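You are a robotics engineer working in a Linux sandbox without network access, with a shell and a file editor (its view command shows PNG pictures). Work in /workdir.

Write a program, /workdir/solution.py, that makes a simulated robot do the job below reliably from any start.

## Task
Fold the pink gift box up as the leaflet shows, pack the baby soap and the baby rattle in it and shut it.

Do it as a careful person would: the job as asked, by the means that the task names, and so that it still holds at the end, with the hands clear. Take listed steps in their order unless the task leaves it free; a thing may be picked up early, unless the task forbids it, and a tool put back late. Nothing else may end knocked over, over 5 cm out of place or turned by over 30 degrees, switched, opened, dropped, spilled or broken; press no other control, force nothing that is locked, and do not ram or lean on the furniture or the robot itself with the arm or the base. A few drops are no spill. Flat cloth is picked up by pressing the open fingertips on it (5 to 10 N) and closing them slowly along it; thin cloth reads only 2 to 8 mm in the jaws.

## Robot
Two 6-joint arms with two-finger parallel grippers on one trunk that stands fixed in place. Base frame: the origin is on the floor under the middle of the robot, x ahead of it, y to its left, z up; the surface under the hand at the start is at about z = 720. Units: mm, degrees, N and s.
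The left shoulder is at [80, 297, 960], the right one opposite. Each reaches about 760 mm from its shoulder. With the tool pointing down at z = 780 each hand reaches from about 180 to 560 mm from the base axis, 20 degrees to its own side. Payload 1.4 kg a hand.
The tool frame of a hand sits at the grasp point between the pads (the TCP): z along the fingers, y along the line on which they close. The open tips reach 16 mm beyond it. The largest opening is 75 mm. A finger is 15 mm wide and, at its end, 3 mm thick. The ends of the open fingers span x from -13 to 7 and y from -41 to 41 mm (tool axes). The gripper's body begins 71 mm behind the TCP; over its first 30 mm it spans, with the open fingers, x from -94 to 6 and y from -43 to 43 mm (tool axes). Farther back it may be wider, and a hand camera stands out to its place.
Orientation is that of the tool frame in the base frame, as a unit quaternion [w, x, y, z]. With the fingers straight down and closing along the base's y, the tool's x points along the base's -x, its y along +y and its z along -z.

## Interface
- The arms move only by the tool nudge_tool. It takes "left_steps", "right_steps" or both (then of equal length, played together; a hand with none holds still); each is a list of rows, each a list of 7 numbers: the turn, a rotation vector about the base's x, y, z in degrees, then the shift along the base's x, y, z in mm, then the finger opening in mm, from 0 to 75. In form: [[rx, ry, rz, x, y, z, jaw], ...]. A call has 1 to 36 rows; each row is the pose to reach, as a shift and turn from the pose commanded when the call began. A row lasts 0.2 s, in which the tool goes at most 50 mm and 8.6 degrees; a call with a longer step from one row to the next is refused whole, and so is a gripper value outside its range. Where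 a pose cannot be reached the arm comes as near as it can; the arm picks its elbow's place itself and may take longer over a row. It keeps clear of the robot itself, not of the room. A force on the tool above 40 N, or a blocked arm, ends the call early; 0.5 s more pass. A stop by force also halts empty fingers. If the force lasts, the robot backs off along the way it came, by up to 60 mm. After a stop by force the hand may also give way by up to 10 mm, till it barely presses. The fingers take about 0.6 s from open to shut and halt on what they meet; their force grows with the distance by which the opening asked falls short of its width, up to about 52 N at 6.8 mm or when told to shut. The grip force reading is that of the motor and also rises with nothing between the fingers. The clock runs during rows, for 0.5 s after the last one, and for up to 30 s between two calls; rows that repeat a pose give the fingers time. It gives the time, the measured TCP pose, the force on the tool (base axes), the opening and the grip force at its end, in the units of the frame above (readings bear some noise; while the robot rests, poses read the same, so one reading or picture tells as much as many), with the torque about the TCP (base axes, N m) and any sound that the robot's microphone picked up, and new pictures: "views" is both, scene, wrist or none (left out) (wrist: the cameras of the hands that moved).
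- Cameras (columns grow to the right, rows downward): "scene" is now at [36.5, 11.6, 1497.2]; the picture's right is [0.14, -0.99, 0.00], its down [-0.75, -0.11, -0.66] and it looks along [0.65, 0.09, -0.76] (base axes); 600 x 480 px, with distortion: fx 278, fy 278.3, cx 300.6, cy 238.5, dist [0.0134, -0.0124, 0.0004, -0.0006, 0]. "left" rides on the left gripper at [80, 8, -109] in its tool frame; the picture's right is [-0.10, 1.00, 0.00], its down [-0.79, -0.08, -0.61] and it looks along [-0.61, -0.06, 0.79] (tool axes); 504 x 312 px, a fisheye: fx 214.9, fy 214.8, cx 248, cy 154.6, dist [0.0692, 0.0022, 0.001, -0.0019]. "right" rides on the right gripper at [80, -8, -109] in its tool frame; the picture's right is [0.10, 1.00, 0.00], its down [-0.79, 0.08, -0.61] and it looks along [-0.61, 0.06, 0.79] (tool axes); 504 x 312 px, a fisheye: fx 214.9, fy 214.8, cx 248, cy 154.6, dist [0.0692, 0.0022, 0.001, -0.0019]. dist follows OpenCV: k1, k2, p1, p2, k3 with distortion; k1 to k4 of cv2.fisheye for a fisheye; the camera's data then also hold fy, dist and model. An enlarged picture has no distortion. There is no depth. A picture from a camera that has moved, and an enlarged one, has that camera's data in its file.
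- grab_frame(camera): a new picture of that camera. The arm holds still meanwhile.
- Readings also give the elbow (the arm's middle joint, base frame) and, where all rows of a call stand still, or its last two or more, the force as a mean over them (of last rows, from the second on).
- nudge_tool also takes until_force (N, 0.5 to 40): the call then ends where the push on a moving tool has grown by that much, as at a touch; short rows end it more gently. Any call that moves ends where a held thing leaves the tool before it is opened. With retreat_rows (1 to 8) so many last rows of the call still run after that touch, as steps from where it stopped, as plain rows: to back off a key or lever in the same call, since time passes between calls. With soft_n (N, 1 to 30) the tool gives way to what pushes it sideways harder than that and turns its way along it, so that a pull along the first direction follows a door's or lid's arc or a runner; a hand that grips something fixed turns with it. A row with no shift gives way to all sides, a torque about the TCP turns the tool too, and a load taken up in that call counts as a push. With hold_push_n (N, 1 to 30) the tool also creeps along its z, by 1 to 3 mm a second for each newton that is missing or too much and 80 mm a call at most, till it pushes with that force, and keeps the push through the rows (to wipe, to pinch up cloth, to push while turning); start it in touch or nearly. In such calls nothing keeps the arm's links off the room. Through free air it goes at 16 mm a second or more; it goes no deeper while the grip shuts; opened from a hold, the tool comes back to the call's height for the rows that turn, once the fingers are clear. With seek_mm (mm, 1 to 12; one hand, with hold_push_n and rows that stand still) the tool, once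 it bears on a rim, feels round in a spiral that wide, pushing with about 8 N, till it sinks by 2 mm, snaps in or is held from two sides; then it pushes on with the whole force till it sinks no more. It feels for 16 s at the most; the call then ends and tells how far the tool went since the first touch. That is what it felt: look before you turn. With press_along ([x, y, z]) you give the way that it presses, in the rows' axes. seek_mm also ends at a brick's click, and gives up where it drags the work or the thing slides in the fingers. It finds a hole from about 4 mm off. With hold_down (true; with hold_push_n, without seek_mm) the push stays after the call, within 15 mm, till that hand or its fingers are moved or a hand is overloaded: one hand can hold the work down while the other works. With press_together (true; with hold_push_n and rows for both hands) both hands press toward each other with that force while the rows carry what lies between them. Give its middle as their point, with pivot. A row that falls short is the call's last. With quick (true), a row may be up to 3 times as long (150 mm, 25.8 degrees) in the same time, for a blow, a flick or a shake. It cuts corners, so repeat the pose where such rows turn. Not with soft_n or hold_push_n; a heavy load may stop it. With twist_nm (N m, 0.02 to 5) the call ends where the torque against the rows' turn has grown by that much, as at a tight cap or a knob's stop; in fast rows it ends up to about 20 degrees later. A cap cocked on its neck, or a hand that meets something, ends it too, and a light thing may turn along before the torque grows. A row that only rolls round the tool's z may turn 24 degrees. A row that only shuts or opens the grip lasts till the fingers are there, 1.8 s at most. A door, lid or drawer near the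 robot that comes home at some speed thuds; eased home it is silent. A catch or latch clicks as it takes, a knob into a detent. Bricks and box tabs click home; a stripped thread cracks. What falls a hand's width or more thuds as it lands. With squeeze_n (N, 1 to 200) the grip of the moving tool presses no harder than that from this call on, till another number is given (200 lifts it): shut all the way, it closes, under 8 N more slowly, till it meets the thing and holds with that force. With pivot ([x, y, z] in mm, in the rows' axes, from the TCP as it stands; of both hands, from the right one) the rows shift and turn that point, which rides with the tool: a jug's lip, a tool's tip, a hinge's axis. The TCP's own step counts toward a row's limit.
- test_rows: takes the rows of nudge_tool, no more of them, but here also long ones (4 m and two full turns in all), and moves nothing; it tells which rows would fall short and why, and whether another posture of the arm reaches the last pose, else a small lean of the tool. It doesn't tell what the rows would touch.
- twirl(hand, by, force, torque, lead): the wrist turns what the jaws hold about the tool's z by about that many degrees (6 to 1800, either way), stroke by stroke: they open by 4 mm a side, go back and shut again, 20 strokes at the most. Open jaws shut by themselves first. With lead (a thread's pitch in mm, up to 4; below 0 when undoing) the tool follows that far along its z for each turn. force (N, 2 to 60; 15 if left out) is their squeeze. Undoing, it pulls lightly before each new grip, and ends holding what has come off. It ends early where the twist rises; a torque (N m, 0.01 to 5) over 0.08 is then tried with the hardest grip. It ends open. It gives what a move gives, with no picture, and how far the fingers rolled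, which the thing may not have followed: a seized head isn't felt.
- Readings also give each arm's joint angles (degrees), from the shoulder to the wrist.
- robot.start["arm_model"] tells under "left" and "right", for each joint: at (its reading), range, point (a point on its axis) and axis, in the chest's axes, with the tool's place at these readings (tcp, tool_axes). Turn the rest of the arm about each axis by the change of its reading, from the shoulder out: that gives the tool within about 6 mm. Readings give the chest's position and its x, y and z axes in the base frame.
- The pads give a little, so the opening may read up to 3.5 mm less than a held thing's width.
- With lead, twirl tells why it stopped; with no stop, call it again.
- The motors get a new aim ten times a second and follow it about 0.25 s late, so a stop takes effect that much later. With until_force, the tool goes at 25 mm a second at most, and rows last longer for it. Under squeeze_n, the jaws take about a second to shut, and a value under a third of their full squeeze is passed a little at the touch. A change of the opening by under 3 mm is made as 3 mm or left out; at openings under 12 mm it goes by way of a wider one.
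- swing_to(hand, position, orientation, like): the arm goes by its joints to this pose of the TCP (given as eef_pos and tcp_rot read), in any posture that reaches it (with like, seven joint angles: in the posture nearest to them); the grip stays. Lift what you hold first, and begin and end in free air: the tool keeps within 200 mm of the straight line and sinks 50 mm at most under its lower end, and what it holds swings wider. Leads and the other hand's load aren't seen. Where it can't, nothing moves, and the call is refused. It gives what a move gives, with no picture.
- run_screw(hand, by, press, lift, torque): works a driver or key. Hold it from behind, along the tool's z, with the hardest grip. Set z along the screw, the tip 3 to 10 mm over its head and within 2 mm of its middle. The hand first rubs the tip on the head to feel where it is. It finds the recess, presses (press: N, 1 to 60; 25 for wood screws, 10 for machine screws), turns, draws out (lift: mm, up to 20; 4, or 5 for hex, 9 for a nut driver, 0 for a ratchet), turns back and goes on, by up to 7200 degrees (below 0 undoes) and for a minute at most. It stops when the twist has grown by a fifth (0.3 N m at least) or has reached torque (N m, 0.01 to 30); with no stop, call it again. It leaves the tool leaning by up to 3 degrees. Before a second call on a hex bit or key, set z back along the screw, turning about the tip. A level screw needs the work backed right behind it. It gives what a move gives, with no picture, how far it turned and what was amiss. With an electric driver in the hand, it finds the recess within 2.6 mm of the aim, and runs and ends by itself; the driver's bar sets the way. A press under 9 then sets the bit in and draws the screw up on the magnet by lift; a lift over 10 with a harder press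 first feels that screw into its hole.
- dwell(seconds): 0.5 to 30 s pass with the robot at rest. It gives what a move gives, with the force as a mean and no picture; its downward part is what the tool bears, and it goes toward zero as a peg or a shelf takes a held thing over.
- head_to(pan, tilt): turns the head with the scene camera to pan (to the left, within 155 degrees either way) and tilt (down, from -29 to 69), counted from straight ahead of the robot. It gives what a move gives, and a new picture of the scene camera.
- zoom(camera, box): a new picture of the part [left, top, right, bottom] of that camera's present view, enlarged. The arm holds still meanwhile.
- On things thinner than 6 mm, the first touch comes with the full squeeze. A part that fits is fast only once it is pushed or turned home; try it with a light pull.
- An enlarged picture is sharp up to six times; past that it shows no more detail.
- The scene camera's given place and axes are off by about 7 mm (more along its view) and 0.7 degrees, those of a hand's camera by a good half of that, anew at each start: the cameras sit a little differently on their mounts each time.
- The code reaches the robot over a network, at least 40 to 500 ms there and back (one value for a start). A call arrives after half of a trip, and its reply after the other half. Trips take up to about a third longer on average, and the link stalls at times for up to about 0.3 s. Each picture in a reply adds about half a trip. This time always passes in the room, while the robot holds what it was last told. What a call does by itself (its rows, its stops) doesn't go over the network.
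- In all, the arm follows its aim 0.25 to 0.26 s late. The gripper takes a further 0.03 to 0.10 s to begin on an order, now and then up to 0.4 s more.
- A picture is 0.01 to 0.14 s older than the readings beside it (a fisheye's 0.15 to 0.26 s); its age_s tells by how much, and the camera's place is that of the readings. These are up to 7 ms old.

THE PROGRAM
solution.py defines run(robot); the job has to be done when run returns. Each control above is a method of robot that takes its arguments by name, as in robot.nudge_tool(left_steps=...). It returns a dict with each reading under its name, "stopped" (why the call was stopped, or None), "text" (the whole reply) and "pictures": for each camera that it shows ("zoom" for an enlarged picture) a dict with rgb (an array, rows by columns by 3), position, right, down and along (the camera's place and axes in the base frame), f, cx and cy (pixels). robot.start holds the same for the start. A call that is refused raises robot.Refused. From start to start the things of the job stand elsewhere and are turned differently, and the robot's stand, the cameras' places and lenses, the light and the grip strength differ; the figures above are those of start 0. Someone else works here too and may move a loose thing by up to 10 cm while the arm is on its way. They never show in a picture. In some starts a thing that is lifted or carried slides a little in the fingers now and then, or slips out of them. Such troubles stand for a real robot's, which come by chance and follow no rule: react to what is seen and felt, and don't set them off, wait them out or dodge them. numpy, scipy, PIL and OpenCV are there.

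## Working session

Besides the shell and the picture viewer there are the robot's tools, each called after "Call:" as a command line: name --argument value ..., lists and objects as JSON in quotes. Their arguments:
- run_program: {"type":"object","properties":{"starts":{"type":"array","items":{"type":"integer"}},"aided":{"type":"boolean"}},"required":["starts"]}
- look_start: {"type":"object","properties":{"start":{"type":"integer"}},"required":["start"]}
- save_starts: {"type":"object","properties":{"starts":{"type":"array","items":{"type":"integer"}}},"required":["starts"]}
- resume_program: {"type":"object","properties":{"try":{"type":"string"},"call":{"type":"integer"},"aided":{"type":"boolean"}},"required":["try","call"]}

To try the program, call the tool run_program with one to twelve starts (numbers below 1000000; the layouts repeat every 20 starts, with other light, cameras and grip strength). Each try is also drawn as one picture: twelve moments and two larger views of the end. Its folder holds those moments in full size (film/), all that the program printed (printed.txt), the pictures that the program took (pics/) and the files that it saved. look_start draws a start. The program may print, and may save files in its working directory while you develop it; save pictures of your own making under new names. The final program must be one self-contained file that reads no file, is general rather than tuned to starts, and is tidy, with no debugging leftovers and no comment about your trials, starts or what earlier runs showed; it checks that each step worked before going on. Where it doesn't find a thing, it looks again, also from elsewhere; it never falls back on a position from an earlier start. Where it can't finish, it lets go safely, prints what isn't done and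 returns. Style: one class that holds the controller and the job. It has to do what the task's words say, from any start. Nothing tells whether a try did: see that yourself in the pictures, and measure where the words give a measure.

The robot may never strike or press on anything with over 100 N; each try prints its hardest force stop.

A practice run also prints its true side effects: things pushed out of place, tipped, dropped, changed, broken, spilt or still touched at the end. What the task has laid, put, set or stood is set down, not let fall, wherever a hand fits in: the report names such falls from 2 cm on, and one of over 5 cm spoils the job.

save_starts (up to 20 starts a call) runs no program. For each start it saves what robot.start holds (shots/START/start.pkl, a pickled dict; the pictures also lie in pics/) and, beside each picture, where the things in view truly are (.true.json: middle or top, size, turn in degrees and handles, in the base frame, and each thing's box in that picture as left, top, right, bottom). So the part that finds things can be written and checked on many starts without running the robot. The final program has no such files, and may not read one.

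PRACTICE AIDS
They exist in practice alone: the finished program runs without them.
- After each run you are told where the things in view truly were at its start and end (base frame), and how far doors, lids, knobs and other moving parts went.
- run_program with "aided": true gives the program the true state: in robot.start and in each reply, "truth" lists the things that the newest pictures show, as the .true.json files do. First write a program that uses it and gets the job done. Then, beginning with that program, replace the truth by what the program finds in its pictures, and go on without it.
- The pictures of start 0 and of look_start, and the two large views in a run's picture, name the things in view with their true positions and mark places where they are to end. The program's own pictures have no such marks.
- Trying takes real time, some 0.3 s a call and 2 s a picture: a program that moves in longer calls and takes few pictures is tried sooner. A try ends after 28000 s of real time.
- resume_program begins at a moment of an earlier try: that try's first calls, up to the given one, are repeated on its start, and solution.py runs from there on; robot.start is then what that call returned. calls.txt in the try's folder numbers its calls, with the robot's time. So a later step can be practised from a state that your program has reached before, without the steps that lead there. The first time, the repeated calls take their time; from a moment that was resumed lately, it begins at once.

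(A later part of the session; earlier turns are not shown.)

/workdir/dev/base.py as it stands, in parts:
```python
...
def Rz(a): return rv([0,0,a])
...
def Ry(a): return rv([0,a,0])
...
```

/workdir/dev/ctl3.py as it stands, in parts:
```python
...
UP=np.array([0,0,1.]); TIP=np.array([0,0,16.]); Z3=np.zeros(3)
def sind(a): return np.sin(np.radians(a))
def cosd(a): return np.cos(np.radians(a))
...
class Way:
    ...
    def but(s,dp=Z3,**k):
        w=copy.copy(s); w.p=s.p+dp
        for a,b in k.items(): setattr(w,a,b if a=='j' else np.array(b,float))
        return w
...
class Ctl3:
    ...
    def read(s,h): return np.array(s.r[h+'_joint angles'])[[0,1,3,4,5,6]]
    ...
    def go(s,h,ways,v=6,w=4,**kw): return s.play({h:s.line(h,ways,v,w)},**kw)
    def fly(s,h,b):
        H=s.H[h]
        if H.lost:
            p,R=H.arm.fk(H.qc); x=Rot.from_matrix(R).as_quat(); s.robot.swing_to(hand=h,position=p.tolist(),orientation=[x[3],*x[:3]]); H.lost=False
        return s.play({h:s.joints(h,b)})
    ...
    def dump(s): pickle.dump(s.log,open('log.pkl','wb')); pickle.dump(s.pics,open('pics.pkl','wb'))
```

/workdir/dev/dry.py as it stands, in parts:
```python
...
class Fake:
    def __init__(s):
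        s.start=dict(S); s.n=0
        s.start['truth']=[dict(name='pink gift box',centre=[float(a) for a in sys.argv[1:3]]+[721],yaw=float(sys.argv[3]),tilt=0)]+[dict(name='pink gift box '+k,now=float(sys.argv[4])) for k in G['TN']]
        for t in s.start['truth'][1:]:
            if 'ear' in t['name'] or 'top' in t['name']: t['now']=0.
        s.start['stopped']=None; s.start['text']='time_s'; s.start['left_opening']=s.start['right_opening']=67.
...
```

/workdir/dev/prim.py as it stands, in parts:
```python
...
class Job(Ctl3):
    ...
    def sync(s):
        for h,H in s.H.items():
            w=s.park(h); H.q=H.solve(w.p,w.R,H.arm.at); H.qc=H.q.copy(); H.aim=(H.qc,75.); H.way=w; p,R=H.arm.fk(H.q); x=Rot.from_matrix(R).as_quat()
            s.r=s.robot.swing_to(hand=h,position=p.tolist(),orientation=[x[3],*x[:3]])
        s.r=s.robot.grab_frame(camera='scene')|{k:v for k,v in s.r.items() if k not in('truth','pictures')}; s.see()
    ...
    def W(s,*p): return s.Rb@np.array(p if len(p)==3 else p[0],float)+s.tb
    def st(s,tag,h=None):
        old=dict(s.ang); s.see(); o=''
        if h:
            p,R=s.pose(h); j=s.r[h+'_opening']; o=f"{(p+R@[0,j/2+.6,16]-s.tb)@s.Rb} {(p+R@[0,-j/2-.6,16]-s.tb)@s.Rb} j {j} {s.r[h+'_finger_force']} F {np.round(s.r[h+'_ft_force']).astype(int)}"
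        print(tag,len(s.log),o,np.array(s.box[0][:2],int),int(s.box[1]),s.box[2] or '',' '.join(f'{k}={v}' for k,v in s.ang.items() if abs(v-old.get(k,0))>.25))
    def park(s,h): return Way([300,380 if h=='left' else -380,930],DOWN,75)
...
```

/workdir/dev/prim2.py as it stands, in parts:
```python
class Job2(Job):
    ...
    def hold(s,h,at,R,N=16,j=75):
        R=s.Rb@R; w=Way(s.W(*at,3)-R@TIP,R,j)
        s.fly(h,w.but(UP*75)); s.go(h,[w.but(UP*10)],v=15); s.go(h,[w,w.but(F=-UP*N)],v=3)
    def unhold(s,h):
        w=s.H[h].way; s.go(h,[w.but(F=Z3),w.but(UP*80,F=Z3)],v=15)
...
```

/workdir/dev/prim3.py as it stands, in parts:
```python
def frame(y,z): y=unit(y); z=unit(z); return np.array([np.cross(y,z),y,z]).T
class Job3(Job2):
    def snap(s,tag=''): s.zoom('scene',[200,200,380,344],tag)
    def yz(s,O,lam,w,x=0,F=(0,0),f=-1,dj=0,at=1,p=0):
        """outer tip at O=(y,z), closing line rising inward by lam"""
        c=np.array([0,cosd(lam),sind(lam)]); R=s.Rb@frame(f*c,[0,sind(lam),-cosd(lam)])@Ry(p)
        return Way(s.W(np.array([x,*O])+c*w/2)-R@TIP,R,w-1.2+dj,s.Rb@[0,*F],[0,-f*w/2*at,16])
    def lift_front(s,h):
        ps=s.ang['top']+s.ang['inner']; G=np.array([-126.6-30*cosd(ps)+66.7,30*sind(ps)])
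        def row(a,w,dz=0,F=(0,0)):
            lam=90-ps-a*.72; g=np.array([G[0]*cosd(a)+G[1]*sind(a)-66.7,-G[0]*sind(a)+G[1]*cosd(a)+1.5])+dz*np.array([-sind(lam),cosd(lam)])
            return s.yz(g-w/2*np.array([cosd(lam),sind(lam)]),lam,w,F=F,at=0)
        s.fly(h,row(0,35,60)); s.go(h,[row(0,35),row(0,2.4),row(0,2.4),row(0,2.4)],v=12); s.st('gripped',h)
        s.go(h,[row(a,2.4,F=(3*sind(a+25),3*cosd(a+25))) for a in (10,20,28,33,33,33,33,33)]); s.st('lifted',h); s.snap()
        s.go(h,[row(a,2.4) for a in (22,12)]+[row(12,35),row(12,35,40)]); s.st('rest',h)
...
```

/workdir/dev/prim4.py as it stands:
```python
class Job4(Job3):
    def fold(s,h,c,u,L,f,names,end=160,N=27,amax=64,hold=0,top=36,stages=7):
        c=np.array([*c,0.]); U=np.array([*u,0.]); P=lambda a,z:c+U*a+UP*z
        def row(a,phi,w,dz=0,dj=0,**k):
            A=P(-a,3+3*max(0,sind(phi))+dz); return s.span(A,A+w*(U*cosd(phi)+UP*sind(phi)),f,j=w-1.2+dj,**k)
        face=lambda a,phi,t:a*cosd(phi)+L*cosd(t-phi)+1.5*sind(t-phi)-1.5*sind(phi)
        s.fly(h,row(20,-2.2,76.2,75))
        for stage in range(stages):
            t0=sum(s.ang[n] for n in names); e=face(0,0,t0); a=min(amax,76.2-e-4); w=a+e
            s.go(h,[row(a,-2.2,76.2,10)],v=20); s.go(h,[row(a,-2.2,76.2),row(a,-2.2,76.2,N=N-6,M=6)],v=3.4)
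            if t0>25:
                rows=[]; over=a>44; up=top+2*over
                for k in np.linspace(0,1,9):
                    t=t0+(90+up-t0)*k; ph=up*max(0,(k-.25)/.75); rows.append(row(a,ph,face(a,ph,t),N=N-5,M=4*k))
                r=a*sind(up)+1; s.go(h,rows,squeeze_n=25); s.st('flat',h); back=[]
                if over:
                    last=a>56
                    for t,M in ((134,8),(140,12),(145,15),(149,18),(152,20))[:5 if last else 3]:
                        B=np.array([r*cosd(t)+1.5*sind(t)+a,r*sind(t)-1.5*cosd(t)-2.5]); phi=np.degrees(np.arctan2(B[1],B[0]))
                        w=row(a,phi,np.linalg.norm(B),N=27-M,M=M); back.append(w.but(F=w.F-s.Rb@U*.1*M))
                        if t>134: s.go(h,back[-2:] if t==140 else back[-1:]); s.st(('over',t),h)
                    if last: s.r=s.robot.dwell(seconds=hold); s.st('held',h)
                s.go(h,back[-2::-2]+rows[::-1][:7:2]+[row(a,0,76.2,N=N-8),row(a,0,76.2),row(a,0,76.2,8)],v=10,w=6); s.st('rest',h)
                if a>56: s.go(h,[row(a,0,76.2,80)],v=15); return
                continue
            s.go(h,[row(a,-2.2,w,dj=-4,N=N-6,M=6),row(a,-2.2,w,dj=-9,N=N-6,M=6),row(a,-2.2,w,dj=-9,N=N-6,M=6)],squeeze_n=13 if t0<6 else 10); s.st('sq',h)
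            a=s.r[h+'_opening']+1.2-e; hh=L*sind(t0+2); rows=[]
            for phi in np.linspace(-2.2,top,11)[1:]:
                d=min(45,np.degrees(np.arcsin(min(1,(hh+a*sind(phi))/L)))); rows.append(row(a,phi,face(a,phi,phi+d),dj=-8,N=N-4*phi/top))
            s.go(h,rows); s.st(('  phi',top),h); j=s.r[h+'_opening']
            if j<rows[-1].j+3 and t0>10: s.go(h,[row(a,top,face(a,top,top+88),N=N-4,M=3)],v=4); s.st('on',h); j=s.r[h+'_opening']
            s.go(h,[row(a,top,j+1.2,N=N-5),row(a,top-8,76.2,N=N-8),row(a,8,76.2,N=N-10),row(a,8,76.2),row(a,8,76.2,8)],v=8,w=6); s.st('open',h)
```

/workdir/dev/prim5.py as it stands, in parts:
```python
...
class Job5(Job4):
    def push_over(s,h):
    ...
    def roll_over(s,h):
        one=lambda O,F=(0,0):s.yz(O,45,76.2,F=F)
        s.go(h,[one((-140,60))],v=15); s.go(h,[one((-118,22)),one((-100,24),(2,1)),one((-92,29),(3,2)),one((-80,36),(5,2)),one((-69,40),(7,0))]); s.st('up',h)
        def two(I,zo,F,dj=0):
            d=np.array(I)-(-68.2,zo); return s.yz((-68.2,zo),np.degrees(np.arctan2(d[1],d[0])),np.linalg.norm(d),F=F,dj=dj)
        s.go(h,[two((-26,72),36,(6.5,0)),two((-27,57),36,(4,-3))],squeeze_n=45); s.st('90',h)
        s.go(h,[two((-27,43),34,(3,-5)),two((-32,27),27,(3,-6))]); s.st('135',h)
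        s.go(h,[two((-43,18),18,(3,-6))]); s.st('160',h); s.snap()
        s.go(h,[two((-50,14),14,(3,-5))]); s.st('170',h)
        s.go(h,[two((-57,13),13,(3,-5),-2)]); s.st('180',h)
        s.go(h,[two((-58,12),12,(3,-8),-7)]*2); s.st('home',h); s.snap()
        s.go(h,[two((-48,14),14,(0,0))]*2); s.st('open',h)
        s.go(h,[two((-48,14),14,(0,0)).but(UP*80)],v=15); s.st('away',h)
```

Call:
run_program --starts '[0]' --aided true

```text
start 0: the program crashed; ended at 376 s after 137 calls; force stops 1, the hardest at 40 N; side effects: gift box is still touched; picture: runs/031_start0/film.png
truly, at the start (base frame, mm): pink gift box middle [429.0, 115.0, 721.0], turned 178.0 degrees; baby soap middle [547.0, 313.0, 729.0], turned 113.0 degrees; pink gift box inside top [429.0, 113.0, 723.0], turned 178.0 degrees; baby rattle middle [533.0, -309.0, 729.0], turned 130.0 degrees; pink gift box inner wall middle [434.0, 268.0, 721.0], turned to -0.0 degrees (shut 90.0, open 0.0); pink gift box wall top middle [433.0, 238.0, 721.0], turned to -0.0 degrees (shut 90.0, open 0.0); pink gift box front wall middle [432.0, 208.0, 721.0], turned to -0.0 degrees (shut 90.0, open 0.0); pink gift box right front ear middle [319.0, 211.0, 721.0], turned to -0.0 degrees (shut 90.0, open 0.0); pink gift box left front ear middle [545.0, 204.0, 721.0], turned to -0.0 degrees (shut 90.0, open 0.0); pink gift box right side middle [316.0, 119.0, 721.0], turned to -0.0 degrees (shut 90.0, open 0.0); pink gift box left side middle [542.0, 112.0, 721.0], turned to -0.0 degrees (shut 90.0, open 0.0); pink gift box back wall middle [426.0, 22.0, 721.0], turned to -0.0 degrees (shut 90.0, open 0.0); pink gift box right back ear middle [313.0, 26.0, 721.0], turned to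 0.0 degrees (shut 90.0, open 0.0); pink gift box left back ear middle [539.0, 19.0, 721.0], turned to 0.0 degrees (shut 90.0, open 0.0); pink gift box lid middle [423.0, -66.0, 721.0], turned to -0.0 degrees (shut 90.0, open 0.0); pink gift box right lid wing middle [321.0, -66.0, 721.0], turned to 0.0 degrees (shut 90.0, open 0.0)
truly, at the end (base frame, mm): pink gift box middle [372.0, 44.0, 721.0], turned 178.0 degrees; baby soap middle [547.0, 313.0, 729.0], turned 113.0 degrees; pink gift box inside top [372.0, 42.0, 723.0], turned 178.0 degrees; baby rattle middle [533.0, -309.0, 729.0], turned 130.0 degrees; pink gift box inner wall middle [374.0, 103.0, 749.0], turned to 98.3 degrees (shut 90.0, open 0.0); pink gift box front wall middle [374.0, 111.0, 748.0], turned to 89.5 degrees (shut 90.0, open 0.0); pink gift box wall top middle [374.0, 107.0, 775.0], turned to 80.8 degrees (shut 90.0, open 0.0); pink gift box left front ear middle [431.0, 106.0, 748.0], turned to 89.6 degrees (shut 90.0, open 0.0); pink gift box right front ear middle [317.0, 109.0, 748.0], turned to 89.6 degrees (shut 90.0, open 0.0); pink gift box right back ear middle [313.0, -19.0, 748.0], turned to 88.4 degrees (shut 90.0, open 0.0); pink gift box back wall middle [370.0, -49.0, 722.0], turned to 0.0 degrees (shut 90.0, open 0.0); pink gift box left back ear middle [428.0, -23.0, 748.0], turned to 86.4 degrees (shut 90.0, open 0.0); pink gift box right side middle [286.0, 46.0, 748.0], turned to 89.8 degrees (shut 90.0, open 0.0); pink gift box left side middle [459.0, 41.0, 748.0], turned to 90.0 degrees (shut 90.0, open 0.0); pink gift box lid middle [368.0, -137.0, 722.0], turned to -0.0 degrees (shut 90.0, open 0.0); pink gift box right lid wing middle [266.0, -138.0, 722.0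], turned to 0.1 degrees (shut 90.0, open 0.0)
truly, parts that move: pink gift box inner wall turns from 90 (shut) to 0 (open) degrees: -0 at the start, -0 to 107.7 on the way, 98.3 at the end; pink gift box wall top turns from 90 (shut) to 0 (open) degrees: -0 at the start, -0 to 97.7 on the way, 80.8 at the end; pink gift box front wall turns from 90 (shut) to 0 (open) degrees: -0 at the start, -0.1 to 90.5 on the way, 89.5 at the end; pink gift box right front ear turns from 90 (shut) to 0 (open) degrees: -0 at the start, -36.3 to 155.4 on the way, 89.6 at the end; pink gift box left front ear turns from 90 (shut) to 0 (open) degrees: -0 at the start, -52.5 to 153.7 on the way, 89.6 at the end; pink gift box right side turns from 90 (shut) to 0 (open) degrees: -0 at the start, -0 to 148.7 on the way, 89.8 at the end; pink gift box left side turns from 90 (shut) to 0 (open) degrees: -0 at the start, -0 to 152.9 on the way, 90 at the end; pink gift box back wall turns from 90 (shut) to 0 (open) degrees: -0 at the start, -0.3 to 0.1 on the way, 0 at the end
4.9  93. ] j 44.9 0.8 F [-4 -1  3] [372  44] 178  inner=19.4 top=48.7 front=43.9 earFR=85.9 earFL=86.3 sideL=89.6
up 119 [  3.  -66.2  37.9] [  3.7 -13.3  92.6] j 74.9 1.5 F [ 0  7 -3] [372  44] 178  front=90.5 earFR=90.3 earFL=90.3 sideR=87.8 sideL=89.1
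90 120 [  2.  -65.6  39. ] [  2.1 -25.2  60.3] j 44.5 1.0 F [-1  5  1] [372  44] 178  inner=24.6 top=65.7 sideR=88.1
135 121 [  0.8 -65.9  24.2] [  1.1 -29.2  25. ] j 35.5 3.2 F [-3  6  6] [372  44] 178  inner=42.5 top=96.8 sideR=89.9 sideL=89.9
NOTE ['stopped in row 2 (left hand): the held thing left the tool; the commanded pose is now the measured one']
160 123 [  1.2 -65.9  20. ] [  1.  -40.9  20.3] j 23.8 6.7 F [ 1  2 13] [372  44] 178  inner=59.8 top=97.6
170 124 [  0.8 -66.1  19.6] [  0.6 -44.2  20. ] j 20.7 27.2 F [ 2  0 14] [372  44] 178  inner=71.5 top=89.7 front=90.0 earFR=89.6 earFL=89.6
180 125 [  0.7 -66.1  19.6] [  0.5 -50.5  20.1] j 14.4 46.3 F [ 2  3 11] [372  44] 178  inner=98.3 top=72.3 front=90.4 earFR=89.9 earFL=89.9
home 126 [  1.2 -66.1  19. ] [  1.1 -56.3  19.2] j 8.6 42.4 F [ 0  2 16] [372  44] 178  inner=107.7 front=89.9 earFR=89.6 earFL=89.6
NOTE ['heard: click, click', 'stops so far: 1, the hardest at 40 N', 'stopped in row 3 (left hand): the force on the tool passed its limit at 40 N (the readings are from after the stop); the commanded pose is now the measured one']
Traceback (most recent call last):
  File "solution.py", line 407, in run
    try: job(s,robot)
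         ~~~^^^^^^^^^
  File "solution.py", line 419, in job
    s.push_over('left'); s.roll_over('left'); s.unhold('right'); s.fly('right',s.park('right')); s.fly('left',s.park('left')); s.snap(); s.st('end')
                         ~~~~~~~~~~~^^^^^^^^
  File "solution.py", line 403, in roll_over
    s.go(h,[two((-48,14),14,(0,0))]*2); s.st('open',h)
    ~~~~^^^^^^^^^^^^^^^^^^^^^^^^^^^^^^
  File "solution.py", line 171, in go
    def go(s,h,ways,v=6,w=4,**kw): return s.play({h:s.line(h,ways,v,w)},**kw)
                                          ~~~~~~^^^^^^^^^^^^^^^^^^^^^^^^^^^^^
  File "solution.py", line 169, in play
    elif 'out of reach' in s.r['text'] or s.r['stopped']: raise RuntimeError('short')
                                                          ^^^^^^^^^^^^^^^^^^^^^^^^^^^
RuntimeError: short
```

```bash
cd /workdir && cut -c1-170 runs/031_start0/printed.txt | grep "NOTE\|held\|rest\|max" | head -32; grep zoom runs/031_start0/calls.txt
```

```text
rest 28 [ 62.1 -46.2   9.6] [138.2 -46.2  10.1] j 74.9 0.0 F [ 1  0 -2] [380  46] 179  sideR=62.3
rest 34 [ 42.8 -45.3   8.8] [118.9 -45.9   9.1] j 74.9 0.0 F [-1  0 -3] [379  46] 179  earFR=-3.8 sideR=77.7 earBR=-3.8
held 41 [ 30.7 -44.7   6.3] [ 58.1 -44.8  23.5] j 31.2 1.1 F [ 1 -2 22] [379  46] 179  earFR=-36.3 sideR=148.7 earBR=-36.3
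rest 42 [ 30.6 -45.6   9.2] [106.3 -46.    9.6] j 74.5 0.0 F [ 0  0 -2] [379  46] 179  earFR=-17.8 sideR=88.3 earBR=-17.7
rest 58 [-139.3  -46.     8.2] [-63.2 -46.    8.2] j 74.9 0.0 F [ 3 -2 -2] [373  45] 180  sideL=62.4
rest 64 [-113.8  -47.8    4.4] [-37.7 -47.9   5.8] j 74.9 0.0 F [ 0 -1 -2] [374  45] 180  earFL=-3.5 sideL=78.4 earBL=-3.5
held 71 [-53.  -50.   17.6] [-27.1 -50.2   1.7] j 29.2 0.1 F [ 0  0 30] [374  45] 180  earFL=-52.5 sideL=152.9 earBL=-52.5
rest 72 [-103.1  -47.     6. ] [-27.  -47.1   6.6] j 74.9 0.1 F [ 0 -1 -3] [374  45] 180  earFL=-27.2 sideL=90.8 earBL=-27.1
max 80 [82.4 28.8 33. ] [76.4 30.6 32.9] j 5.1 1.2 F [4 4 0] [374  44] 180  sideR=84.2 earBR=159.8
rest 81 [51.2 49.7 91.1] [52.7 76.9 90.8] j 26.1 0.1 F [-1  0 -1] [374  44] 180  earBR=88.6
max 85 [-75.6  15.6  33.3] [-68.6  18.   33.4] j 6.2 0.8 F [-3 -2  1] [372  43] 178  sideL=85.5 earBL=157.4
rest 86 [-38.9  51.2  87. ] [-40.5  78.5  86.6] j 26.1 0.1 F [ 0 -1 -3] [372  43] 178  sideL=89.6 earBL=86.5
max 95 [ 72.7 -29.   34.9] [ 79.8 -26.8  34.8] j 6.2 1.8 F [ 3 -4 -1] [372  43] 178  earFR=155.4 sideR=83.8
rest 96 [ 51.9 -81.2  93.2] [ 50.4 -54.3  93. ] j 25.7 0.0 F [ 0  0 -1] [372  43] 178  earFR=85.7 sideR=85.3 back=-0.3
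max 100 [-65.7 -23.2  32.4] [-72.4 -21.   32.3] j 5.9 2.5 F [-3  3  2] [372  43] 178  front=1.0 earFL=153.7 sideL=88.1 flap=0.7
rest 101 [-43.7 -83.   87.7] [-42.1 -55.4  87.4] j 26.5 0.0 F [-1  0 -2] [372  43] 178  earFL=85.0 sideL=90.2
rest 117 [   1.7 -117.4   60.3] [  1.  -84.9  93. ] j 44.9 0.8 F [-4 -1  3] [372  44] 178  inner=19.4 top=48.7 front=43.9 earFR=85.9 earFL=86.3 sideL=89.6
NOTE ['stopped in row 2 (left hand): the held thing left the tool; the commanded pose is now the measured one']
NOTE ['heard: click, click', 'stops so far: 1, the hardest at 40 N', 'stopped in row 3 (left hand): the force on the tool passed its limit at 40 N (the readings are from 
108 321.9 s zoom
116 341.3 s zoom
118 345.5 s zoom
122 350.7 s zoom
125 356.1 s zoom
132 369.6 s zoom
136 374.6 s zoom
```

```bash
cd /workdir && cut -c1-190 runs/031_start0/printed.txt | grep -A22 "^ears"; python3 dev/mont.py l 3 500 2:
```

```text
ears 104  [372  43] 178  
holder 107 [ 9.5 19.9  5.7] [15.2 21.3  5.8] j 4.7 0.0 F [-4 -3 25] [372  44] 178  
under 110 [   2.6 -168.1    3.9] [   2.5 -135.6   36.7] j 44.9 0.0 F [ 4  2 -2] [372  44] 178  
30 111 [   4.7 -142.3   52.1] [   4.1 -109.9   85.3] j 45.2 0.8 F [ 3  4 -3] [372  44] 178  inner=24.5 top=8.5 front=21.1
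up 112 [  2.6 -57.2  88.1] [  3.2 -25.3 121.8] j 45.2 0.0 F [5 2 0] [372  44] 178  inner=21.4 top=6.6 front=86.8 earFR=89.1 earFL=89.3 sideL=88.3
('top', 30) 113 [  2.9 -36.6  79.2] [  3.6  -5.2 113. ] j 44.9 0.1 F [1 3 8] [372  44] 178  inner=33.8 top=23.6 front=90.5 earFR=91.1 earFL=90.1
('top', 60) 114 [  2.3 -31.4  59.7] [ 3.5  0.7 92.2] j 44.5 0.1 F [ 1 -1  6] [372  44] 178  inner=34.5 top=62.6 front=88.2 earFR=92.0 earFL=89.5 sideR=85.4
('top', 90) 115 [  1.4 -37.8  42.2] [ 2.  -4.6 73.6] j 44.5 0.1 F [ 1 -1 10] [372  44] 178  inner=39.8 top=89.3 front=87.4 earFR=89.4 sideR=89.2 sideL=89.2
more 116 [  1.1 -37.8  42.9] [ 1.3 -5.5 74.5] j 44.1 0.0 F [ 0 -5 12] [372  44] 178  inner=39.1
rest 117 [   1.7 -117.4   60.3] [  1.  -84.9  93. ] j 44.9 0.8 F [-4 -1  3] [372  44] 178  inner=19.4 top=48.7 front=43.9 earFR=85.9 earFL=86.3 sideL=89.6
up 119 [  3.  -66.2  37.9] [  3.7 -13.3  92.6] j 74.9 1.5 F [ 0  7 -3] [372  44] 178  front=90.5 earFR=90.3 earFL=90.3 sideR=87.8 sideL=89.1
90 120 [  2.  -65.6  39. ] [  2.1 -25.2  60.3] j 44.5 1.0 F [-1  5  1] [372  44] 178  inner=24.6 top=65.7 sideR=88.1
135 121 [  0.8 -65.9  24.2] [  1.1 -29.2  25. ] j 35.5 3.2 F [-3  6  6] [372  44] 178  inner=42.5 top=96.8 sideR=89.9 sideL=89.9
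NOTE ['stopped in row 2 (left hand): the held thing left the tool; the commanded pose is now the measured one']
160 123 [  1.2 -65.9  20. ] [  1.  -40.9  20.3] j 23.8 6.7 F [ 1  2 13] [372  44] 178  inner=59.8 top=97.6
170 124 [  0.8 -66.1  19.6] [  0.6 -44.2  20. ] j 20.7 27.2 F [ 2  0 14] [372  44] 178  inner=71.5 top=89.7 front=90.0 earFR=89.6 earFL=89.6
180 125 [  0.7 -66.1  19.6] [  0.5 -50.5  20.1] j 14.4 46.3 F [ 2  3 11] [372  44] 178  inner=98.3 top=72.3 front=90.4 earFR=89.9 earFL=89.9
home 126 [  1.2 -66.1  19. ] [  1.1 -56.3  19.2] j 8.6 42.4 F [ 0  2 16] [372  44] 178  inner=107.7 front=89.9 earFR=89.6 earFL=89.6
NOTE ['heard: click, click', 'stops so far: 1, the hardest at 40 N', 'stopped in row 3 (left hand): the force on the tool passed its limit at 40 N (the readings are from after the stop); the
Traceback (most recent call last):
/workdir/runs/031_start0 8
```

View /workdir/pics/m.png

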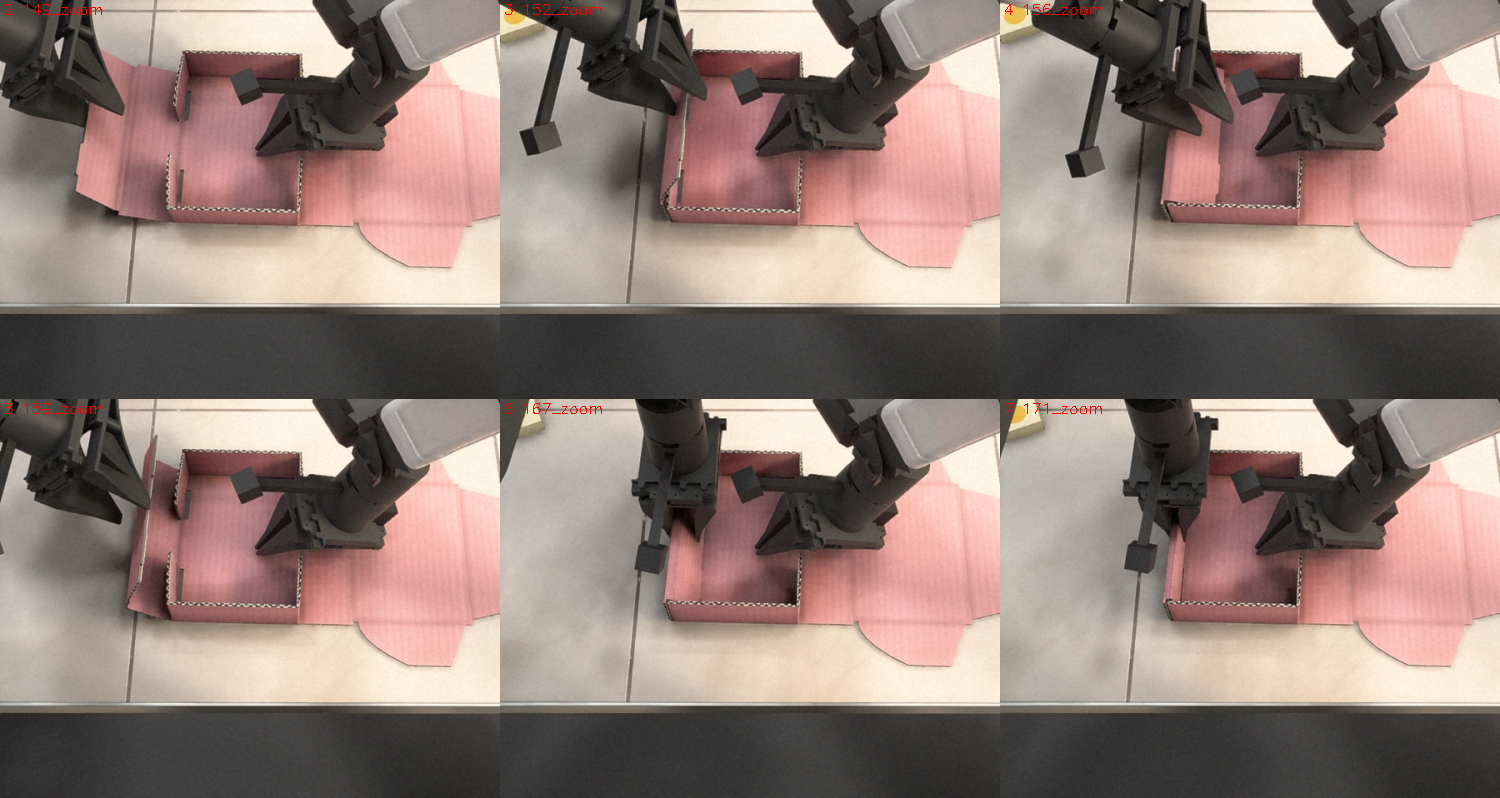

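```bash
cd /workdir
python3 - <<'E'
s=open('/workdir/dev/prim4.py').read()
s=s.replace("top=36,stages=7):","top=36,stages=7,amin=56,Mmax=20,goal=999):")
s=s.replace("last=a>56","last=a>amin; e1=end if last else 145; ts=np.linspace(134,e1,2+int((e1-136)/6))")
s=s.replace("for t,M in ((134,8),(140,12),(145,15),(149,18),(152,20))[:5 if last else 3]:","for t in ts:\n                        M=min(Mmax,8+(t-134)*.67)")
s=s.replace("                        if t>134: s.go(h,back[-2:] if t==140 else back[-1:]); s.st(('over',t),h)\n","                    s.go(h,back+back[-1:]); s.st(('over',e1),h)\n")
s=s.replace("if a>56: s.go","if a>amin or s.ang[names[0]]>goal: s.go")
open('/workdir/dev/prim4.py','w').write(s)
s=open('/workdir/dev/prim3.py').read()
a=s.index("    def yz("); b=s.index("    def lift_front")
s=s[:a]+'''    def yz(s,O,lam,w,x=0,F=(0,0),dj=0,at=1,m=1):
        """outer tip at O=(y,z), closing line rising inward by lam; m=-1 mirrors y"""
        c=np.array([0,m*cosd(lam),sind(lam)]); R=s.Rb@frame(-m*c,[0,m*sind(lam),-cosd(lam)])
        return Way(s.W(np.array([x,m*O[0],O[1]])+c*w/2)-R@TIP,R,w-1.2+dj,s.Rb@[0,m*F[0],F[1]],[0,m*w/2*at,16])
'''+s[b:]
open('/workdir/dev/prim3.py','w').write(s)
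s=open('/workdir/dev/prim5.py').read()
a=s.index("        s.go(h,[two((-27,43)"); 
s=s[:a]+'''        s.go(h,[two((-27,43),34,(3,-5)),two((-30,26),26,(3,-6))]); s.st('135',h)
        s.go(h,[two((-33,16),16,(3,-5)),two((-36,10),10,(3,-4))]); s.st('150',h)
        s.go(h,[two((-44,9),9,(2,-3))]); s.st('160',h)
        s.go(h,[two((-57,9),9,(2,-2),-9)]*2,squeeze_n=200); s.st('180',h)
        s.go(h,[two((-58,10),10,(2,0),-9)]*2,squeeze_n=8); s.st('light',h)
        s.go(h,[two((-53,10),10,(0,0),4)]*2); s.st('open',h)
        s.go(h,[two((-53,10),10,(0,0),4).but(UP*80)],v=15); s.st('away',h)
def lidchain(b,l,f,s,r=0):
    """mirrored y: point s along the lid (then r along the flap), direction, inward normal"""
    d=lambda x:np.array([-cosd(x),sind(x)]); k=b+l+(f if r else 0)
    return np.array([-66.7,1.5])+53.1*d(b)+s*d(b+l)+r*d(b+l+f),d(k),np.array([sind(k),cosd(k)])
class Job6(Job5):
    def clamp(s,h):
        w=lambda z,j,**k:s.yz((-63.3-j/2,z),0,j,**k)
        s.fly(h,w(85,36)); s.go(h,[w(22,36)],v=15); s.go(h,[w(22,10,dj=-9)]*2,squeeze_n=40)
        s.go(h,[w(22,10,dj=-9,F=(0,-10)).but(at=[0,-45,16])]); s.st('clamp',h)
    def unclamp(s,h):
        w=s.H[h].way.but(F=Z3); s.go(h,[w,w,w.but(j=36)]); s.go(h,[w.but(UP*70,j=36)],v=15)
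    def lift_lid(s,h):
        f=s.ang['flap']
        def row(b,w,dz=0,F=0):
            P,u,n=lidchain(b,0,f-b*.1,122.8,20+dz); return s.yz(P-n*w/2,90-b*.9-f,w,F=F*lidchain(b,0,0,0)[2],at=0,m=-1)
        s.fly(h,row(0,35,60)); s.go(h,[row(0,35),row(0,2.4),row(0,2.4)],v=12,squeeze_n=25); s.st('gripped',h)
        s.go(h,[row(b,2.4,F=2) for b in (10,20,30,40,46,46,46)],v=10); s.st('lifted',h); s.snap()
        s.go(h,[row(b,2.4) for b in (35,20)]+[row(20,35),row(20,35,45)],v=12); s.st('rest',h)
    def lidpush(s,b,l,r,N,V=0,H=0,lam=55,gap=0):
        P,u,n=lidchain(b,l,0,r); w=5.2
        if b+l<54:
            P=lidchain(b,l,0,122.8)[0]; u=np.array([-cosd(54),sind(54)]); P=P-u*(122.8-r); m=np.array([sind(54),cosd(54)])
        else: m=n
        I=P-m*(3+gap); return s.yz(I-w*np.array([cosd(lam),sind(lam)]),lam,w,F=N*n+[H,-V],at=0,m=-1)
    def raise_back(s,h):
        b0=s.ang['back']; l=s.ang['lid']
        s.fly(h,s.lidpush(b0,l,90,0,gap=45).but(UP*50)); s.go(h,[s.lidpush(b0,l,90,0,gap=25),s.lidpush(b0,l,90,0)],v=12); s.st('under',h)
        s.go(h,[s.lidpush(b,l,90,2.2) for b in (b0+8,40,55)],v=10); s.st('55',h)
        s.go(h,[s.lidpush(b,l,85,2.5) for b in (65,75,85,90)]+[s.lidpush(90,l+8,85,3)],v=10); s.st('up',h); s.snap()
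        s.r=s.robot.dwell(seconds=5)
        s.go(h,[s.lidpush(b,l,85,N) for b,N in((80,1.5),(65,.5),(54,0))]+[s.lidpush(54,l,85,0,gap=40)],v=12); s.st('rest',h)
    def backstop(s,h):
        w=s.yz((-112,0),46,61); s.fly(h,w.but(UP*60+s.Rb@[0,-15,0])); s.go(h,[w.but(UP*8)],v=15); s.go(h,[w,w.but(F=-UP*13)],v=3); s.st('stop',h)
    def shut(s,h):
        b0=s.ang['back']; l=s.ang['lid']; r=60
        s.go(h,[s.lidpush(max(b0,54),l,r,0,gap=25),s.lidpush(max(b0,54),l,r,0)],v=12)
        s.go(h,[s.lidpush(b,l,r,(b-50)/13,V=(b-50)/25) for b in (65,75,85,90)]); s.st('up',h); s.snap()
        for ls in ((15,30),(40,50),(60,68),(75,82),(90,)):
            s.go(h,[s.lidpush(90,k,r,5.5,V=2*cosd(k),H=2*sind(k),lam=55-k/4) for k in ls]); s.st(('lid',ls[-1]),h); s.snap()
        s.go(h,[s.lidpush(90,90,r,18,H=2,lam=32)]); s.st('press',h)
        s.go(h,[s.lidpush(90,90,r,0,lam=32),s.lidpush(90,90,r,0,lam=32).but(UP*70)],v=10); s.st('off',h); s.snap()
'''
open('/workdir/dev/prim5.py','w').write(s)
E
cat > dev/e13.py <<'E'
def run(robot):
    s=Job6(robot)
    try: job(s,robot)
    finally: s.dump()
def job(s,robot):
    def rest(tag): s.fly('right',s.park('right')); s.fly('left',s.park('left')); s.snap(); s.st(tag)
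    s.sync(); s.st('start')
    s.hold('right',(11,22),Rz(14)@frame([-1,0,0],-UP)@Ry(28),j=4,N=20)
    s.push_over('left'); s.roll_over('left'); s.unhold('right'); rest('front')
    for sx,name in ((1,'wingR'),(-1,'wingL')): s.fold('right',(82*sx,195),(sx,0),45.3,-sx,[name],end=160,hold=5,amin=49,Mmax=10)
    s.fold('right',(0,242.6),(0,1),43.6,1,['flap'],goal=50); rest('wings')
    s.fold('right',(0,242.6),(0,1),43.6,1,['flap'],end=172,hold=8,amin=49,Mmax=12); rest('flap')
    s.clamp('left'); s.lift_lid('right'); s.raise_back('right'); s.unclamp('left')
    s.backstop('left'); s.shut('right'); s.unhold('left'); rest('end')
E
./b.sh dev/base.py dev/st0.py dev/ctl3.py dev/aid.py dev/prim.py dev/prim2.py dev/prim3.py dev/prim4.py dev/prim5.py dev/e13.py
sed -i "s/if 'ear' in t\['name'\] or 'top' in t\['name'\]: t\['now'\]=0./if 'ear' in t['name'] or 'top' in t['name'] or t['name'].endswith('lid'): t['now']=0.\n            if 'back wall' in t['name'] or 'inner' in t['name']: t['now']=20./" dev/dry.py
python3 dev/dry.py 372 44 178 100 2>&1 | tail -6;python3 dev/dry.py 372 44 178 10 2>&1 | tail -6
```

```text
  File "<string>", line 459, in job
  File "<string>", line 422, in lift_lid
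  File "<string>", line 171, in go
  File "<string>", line 130, in line
  File "<string>", line 115, in solve
RuntimeError: unreachable right [ 365.5 -142.3  848.9] [ 37.   55.2  65.3  88.  121.   47.2] 3.312729335725328
  File "<string>", line 459, in job
  File "<string>", line 421, in lift_lid
  File "<string>", line 176, in fly
  File "<string>", line 134, in joints
  File "<string>", line 115, in solve
RuntimeError: unreachable right [ 360.2 -292.9  738.2] [-25.   82.8  71.8  88.   25.  -67.8] 14.874494143310176
```

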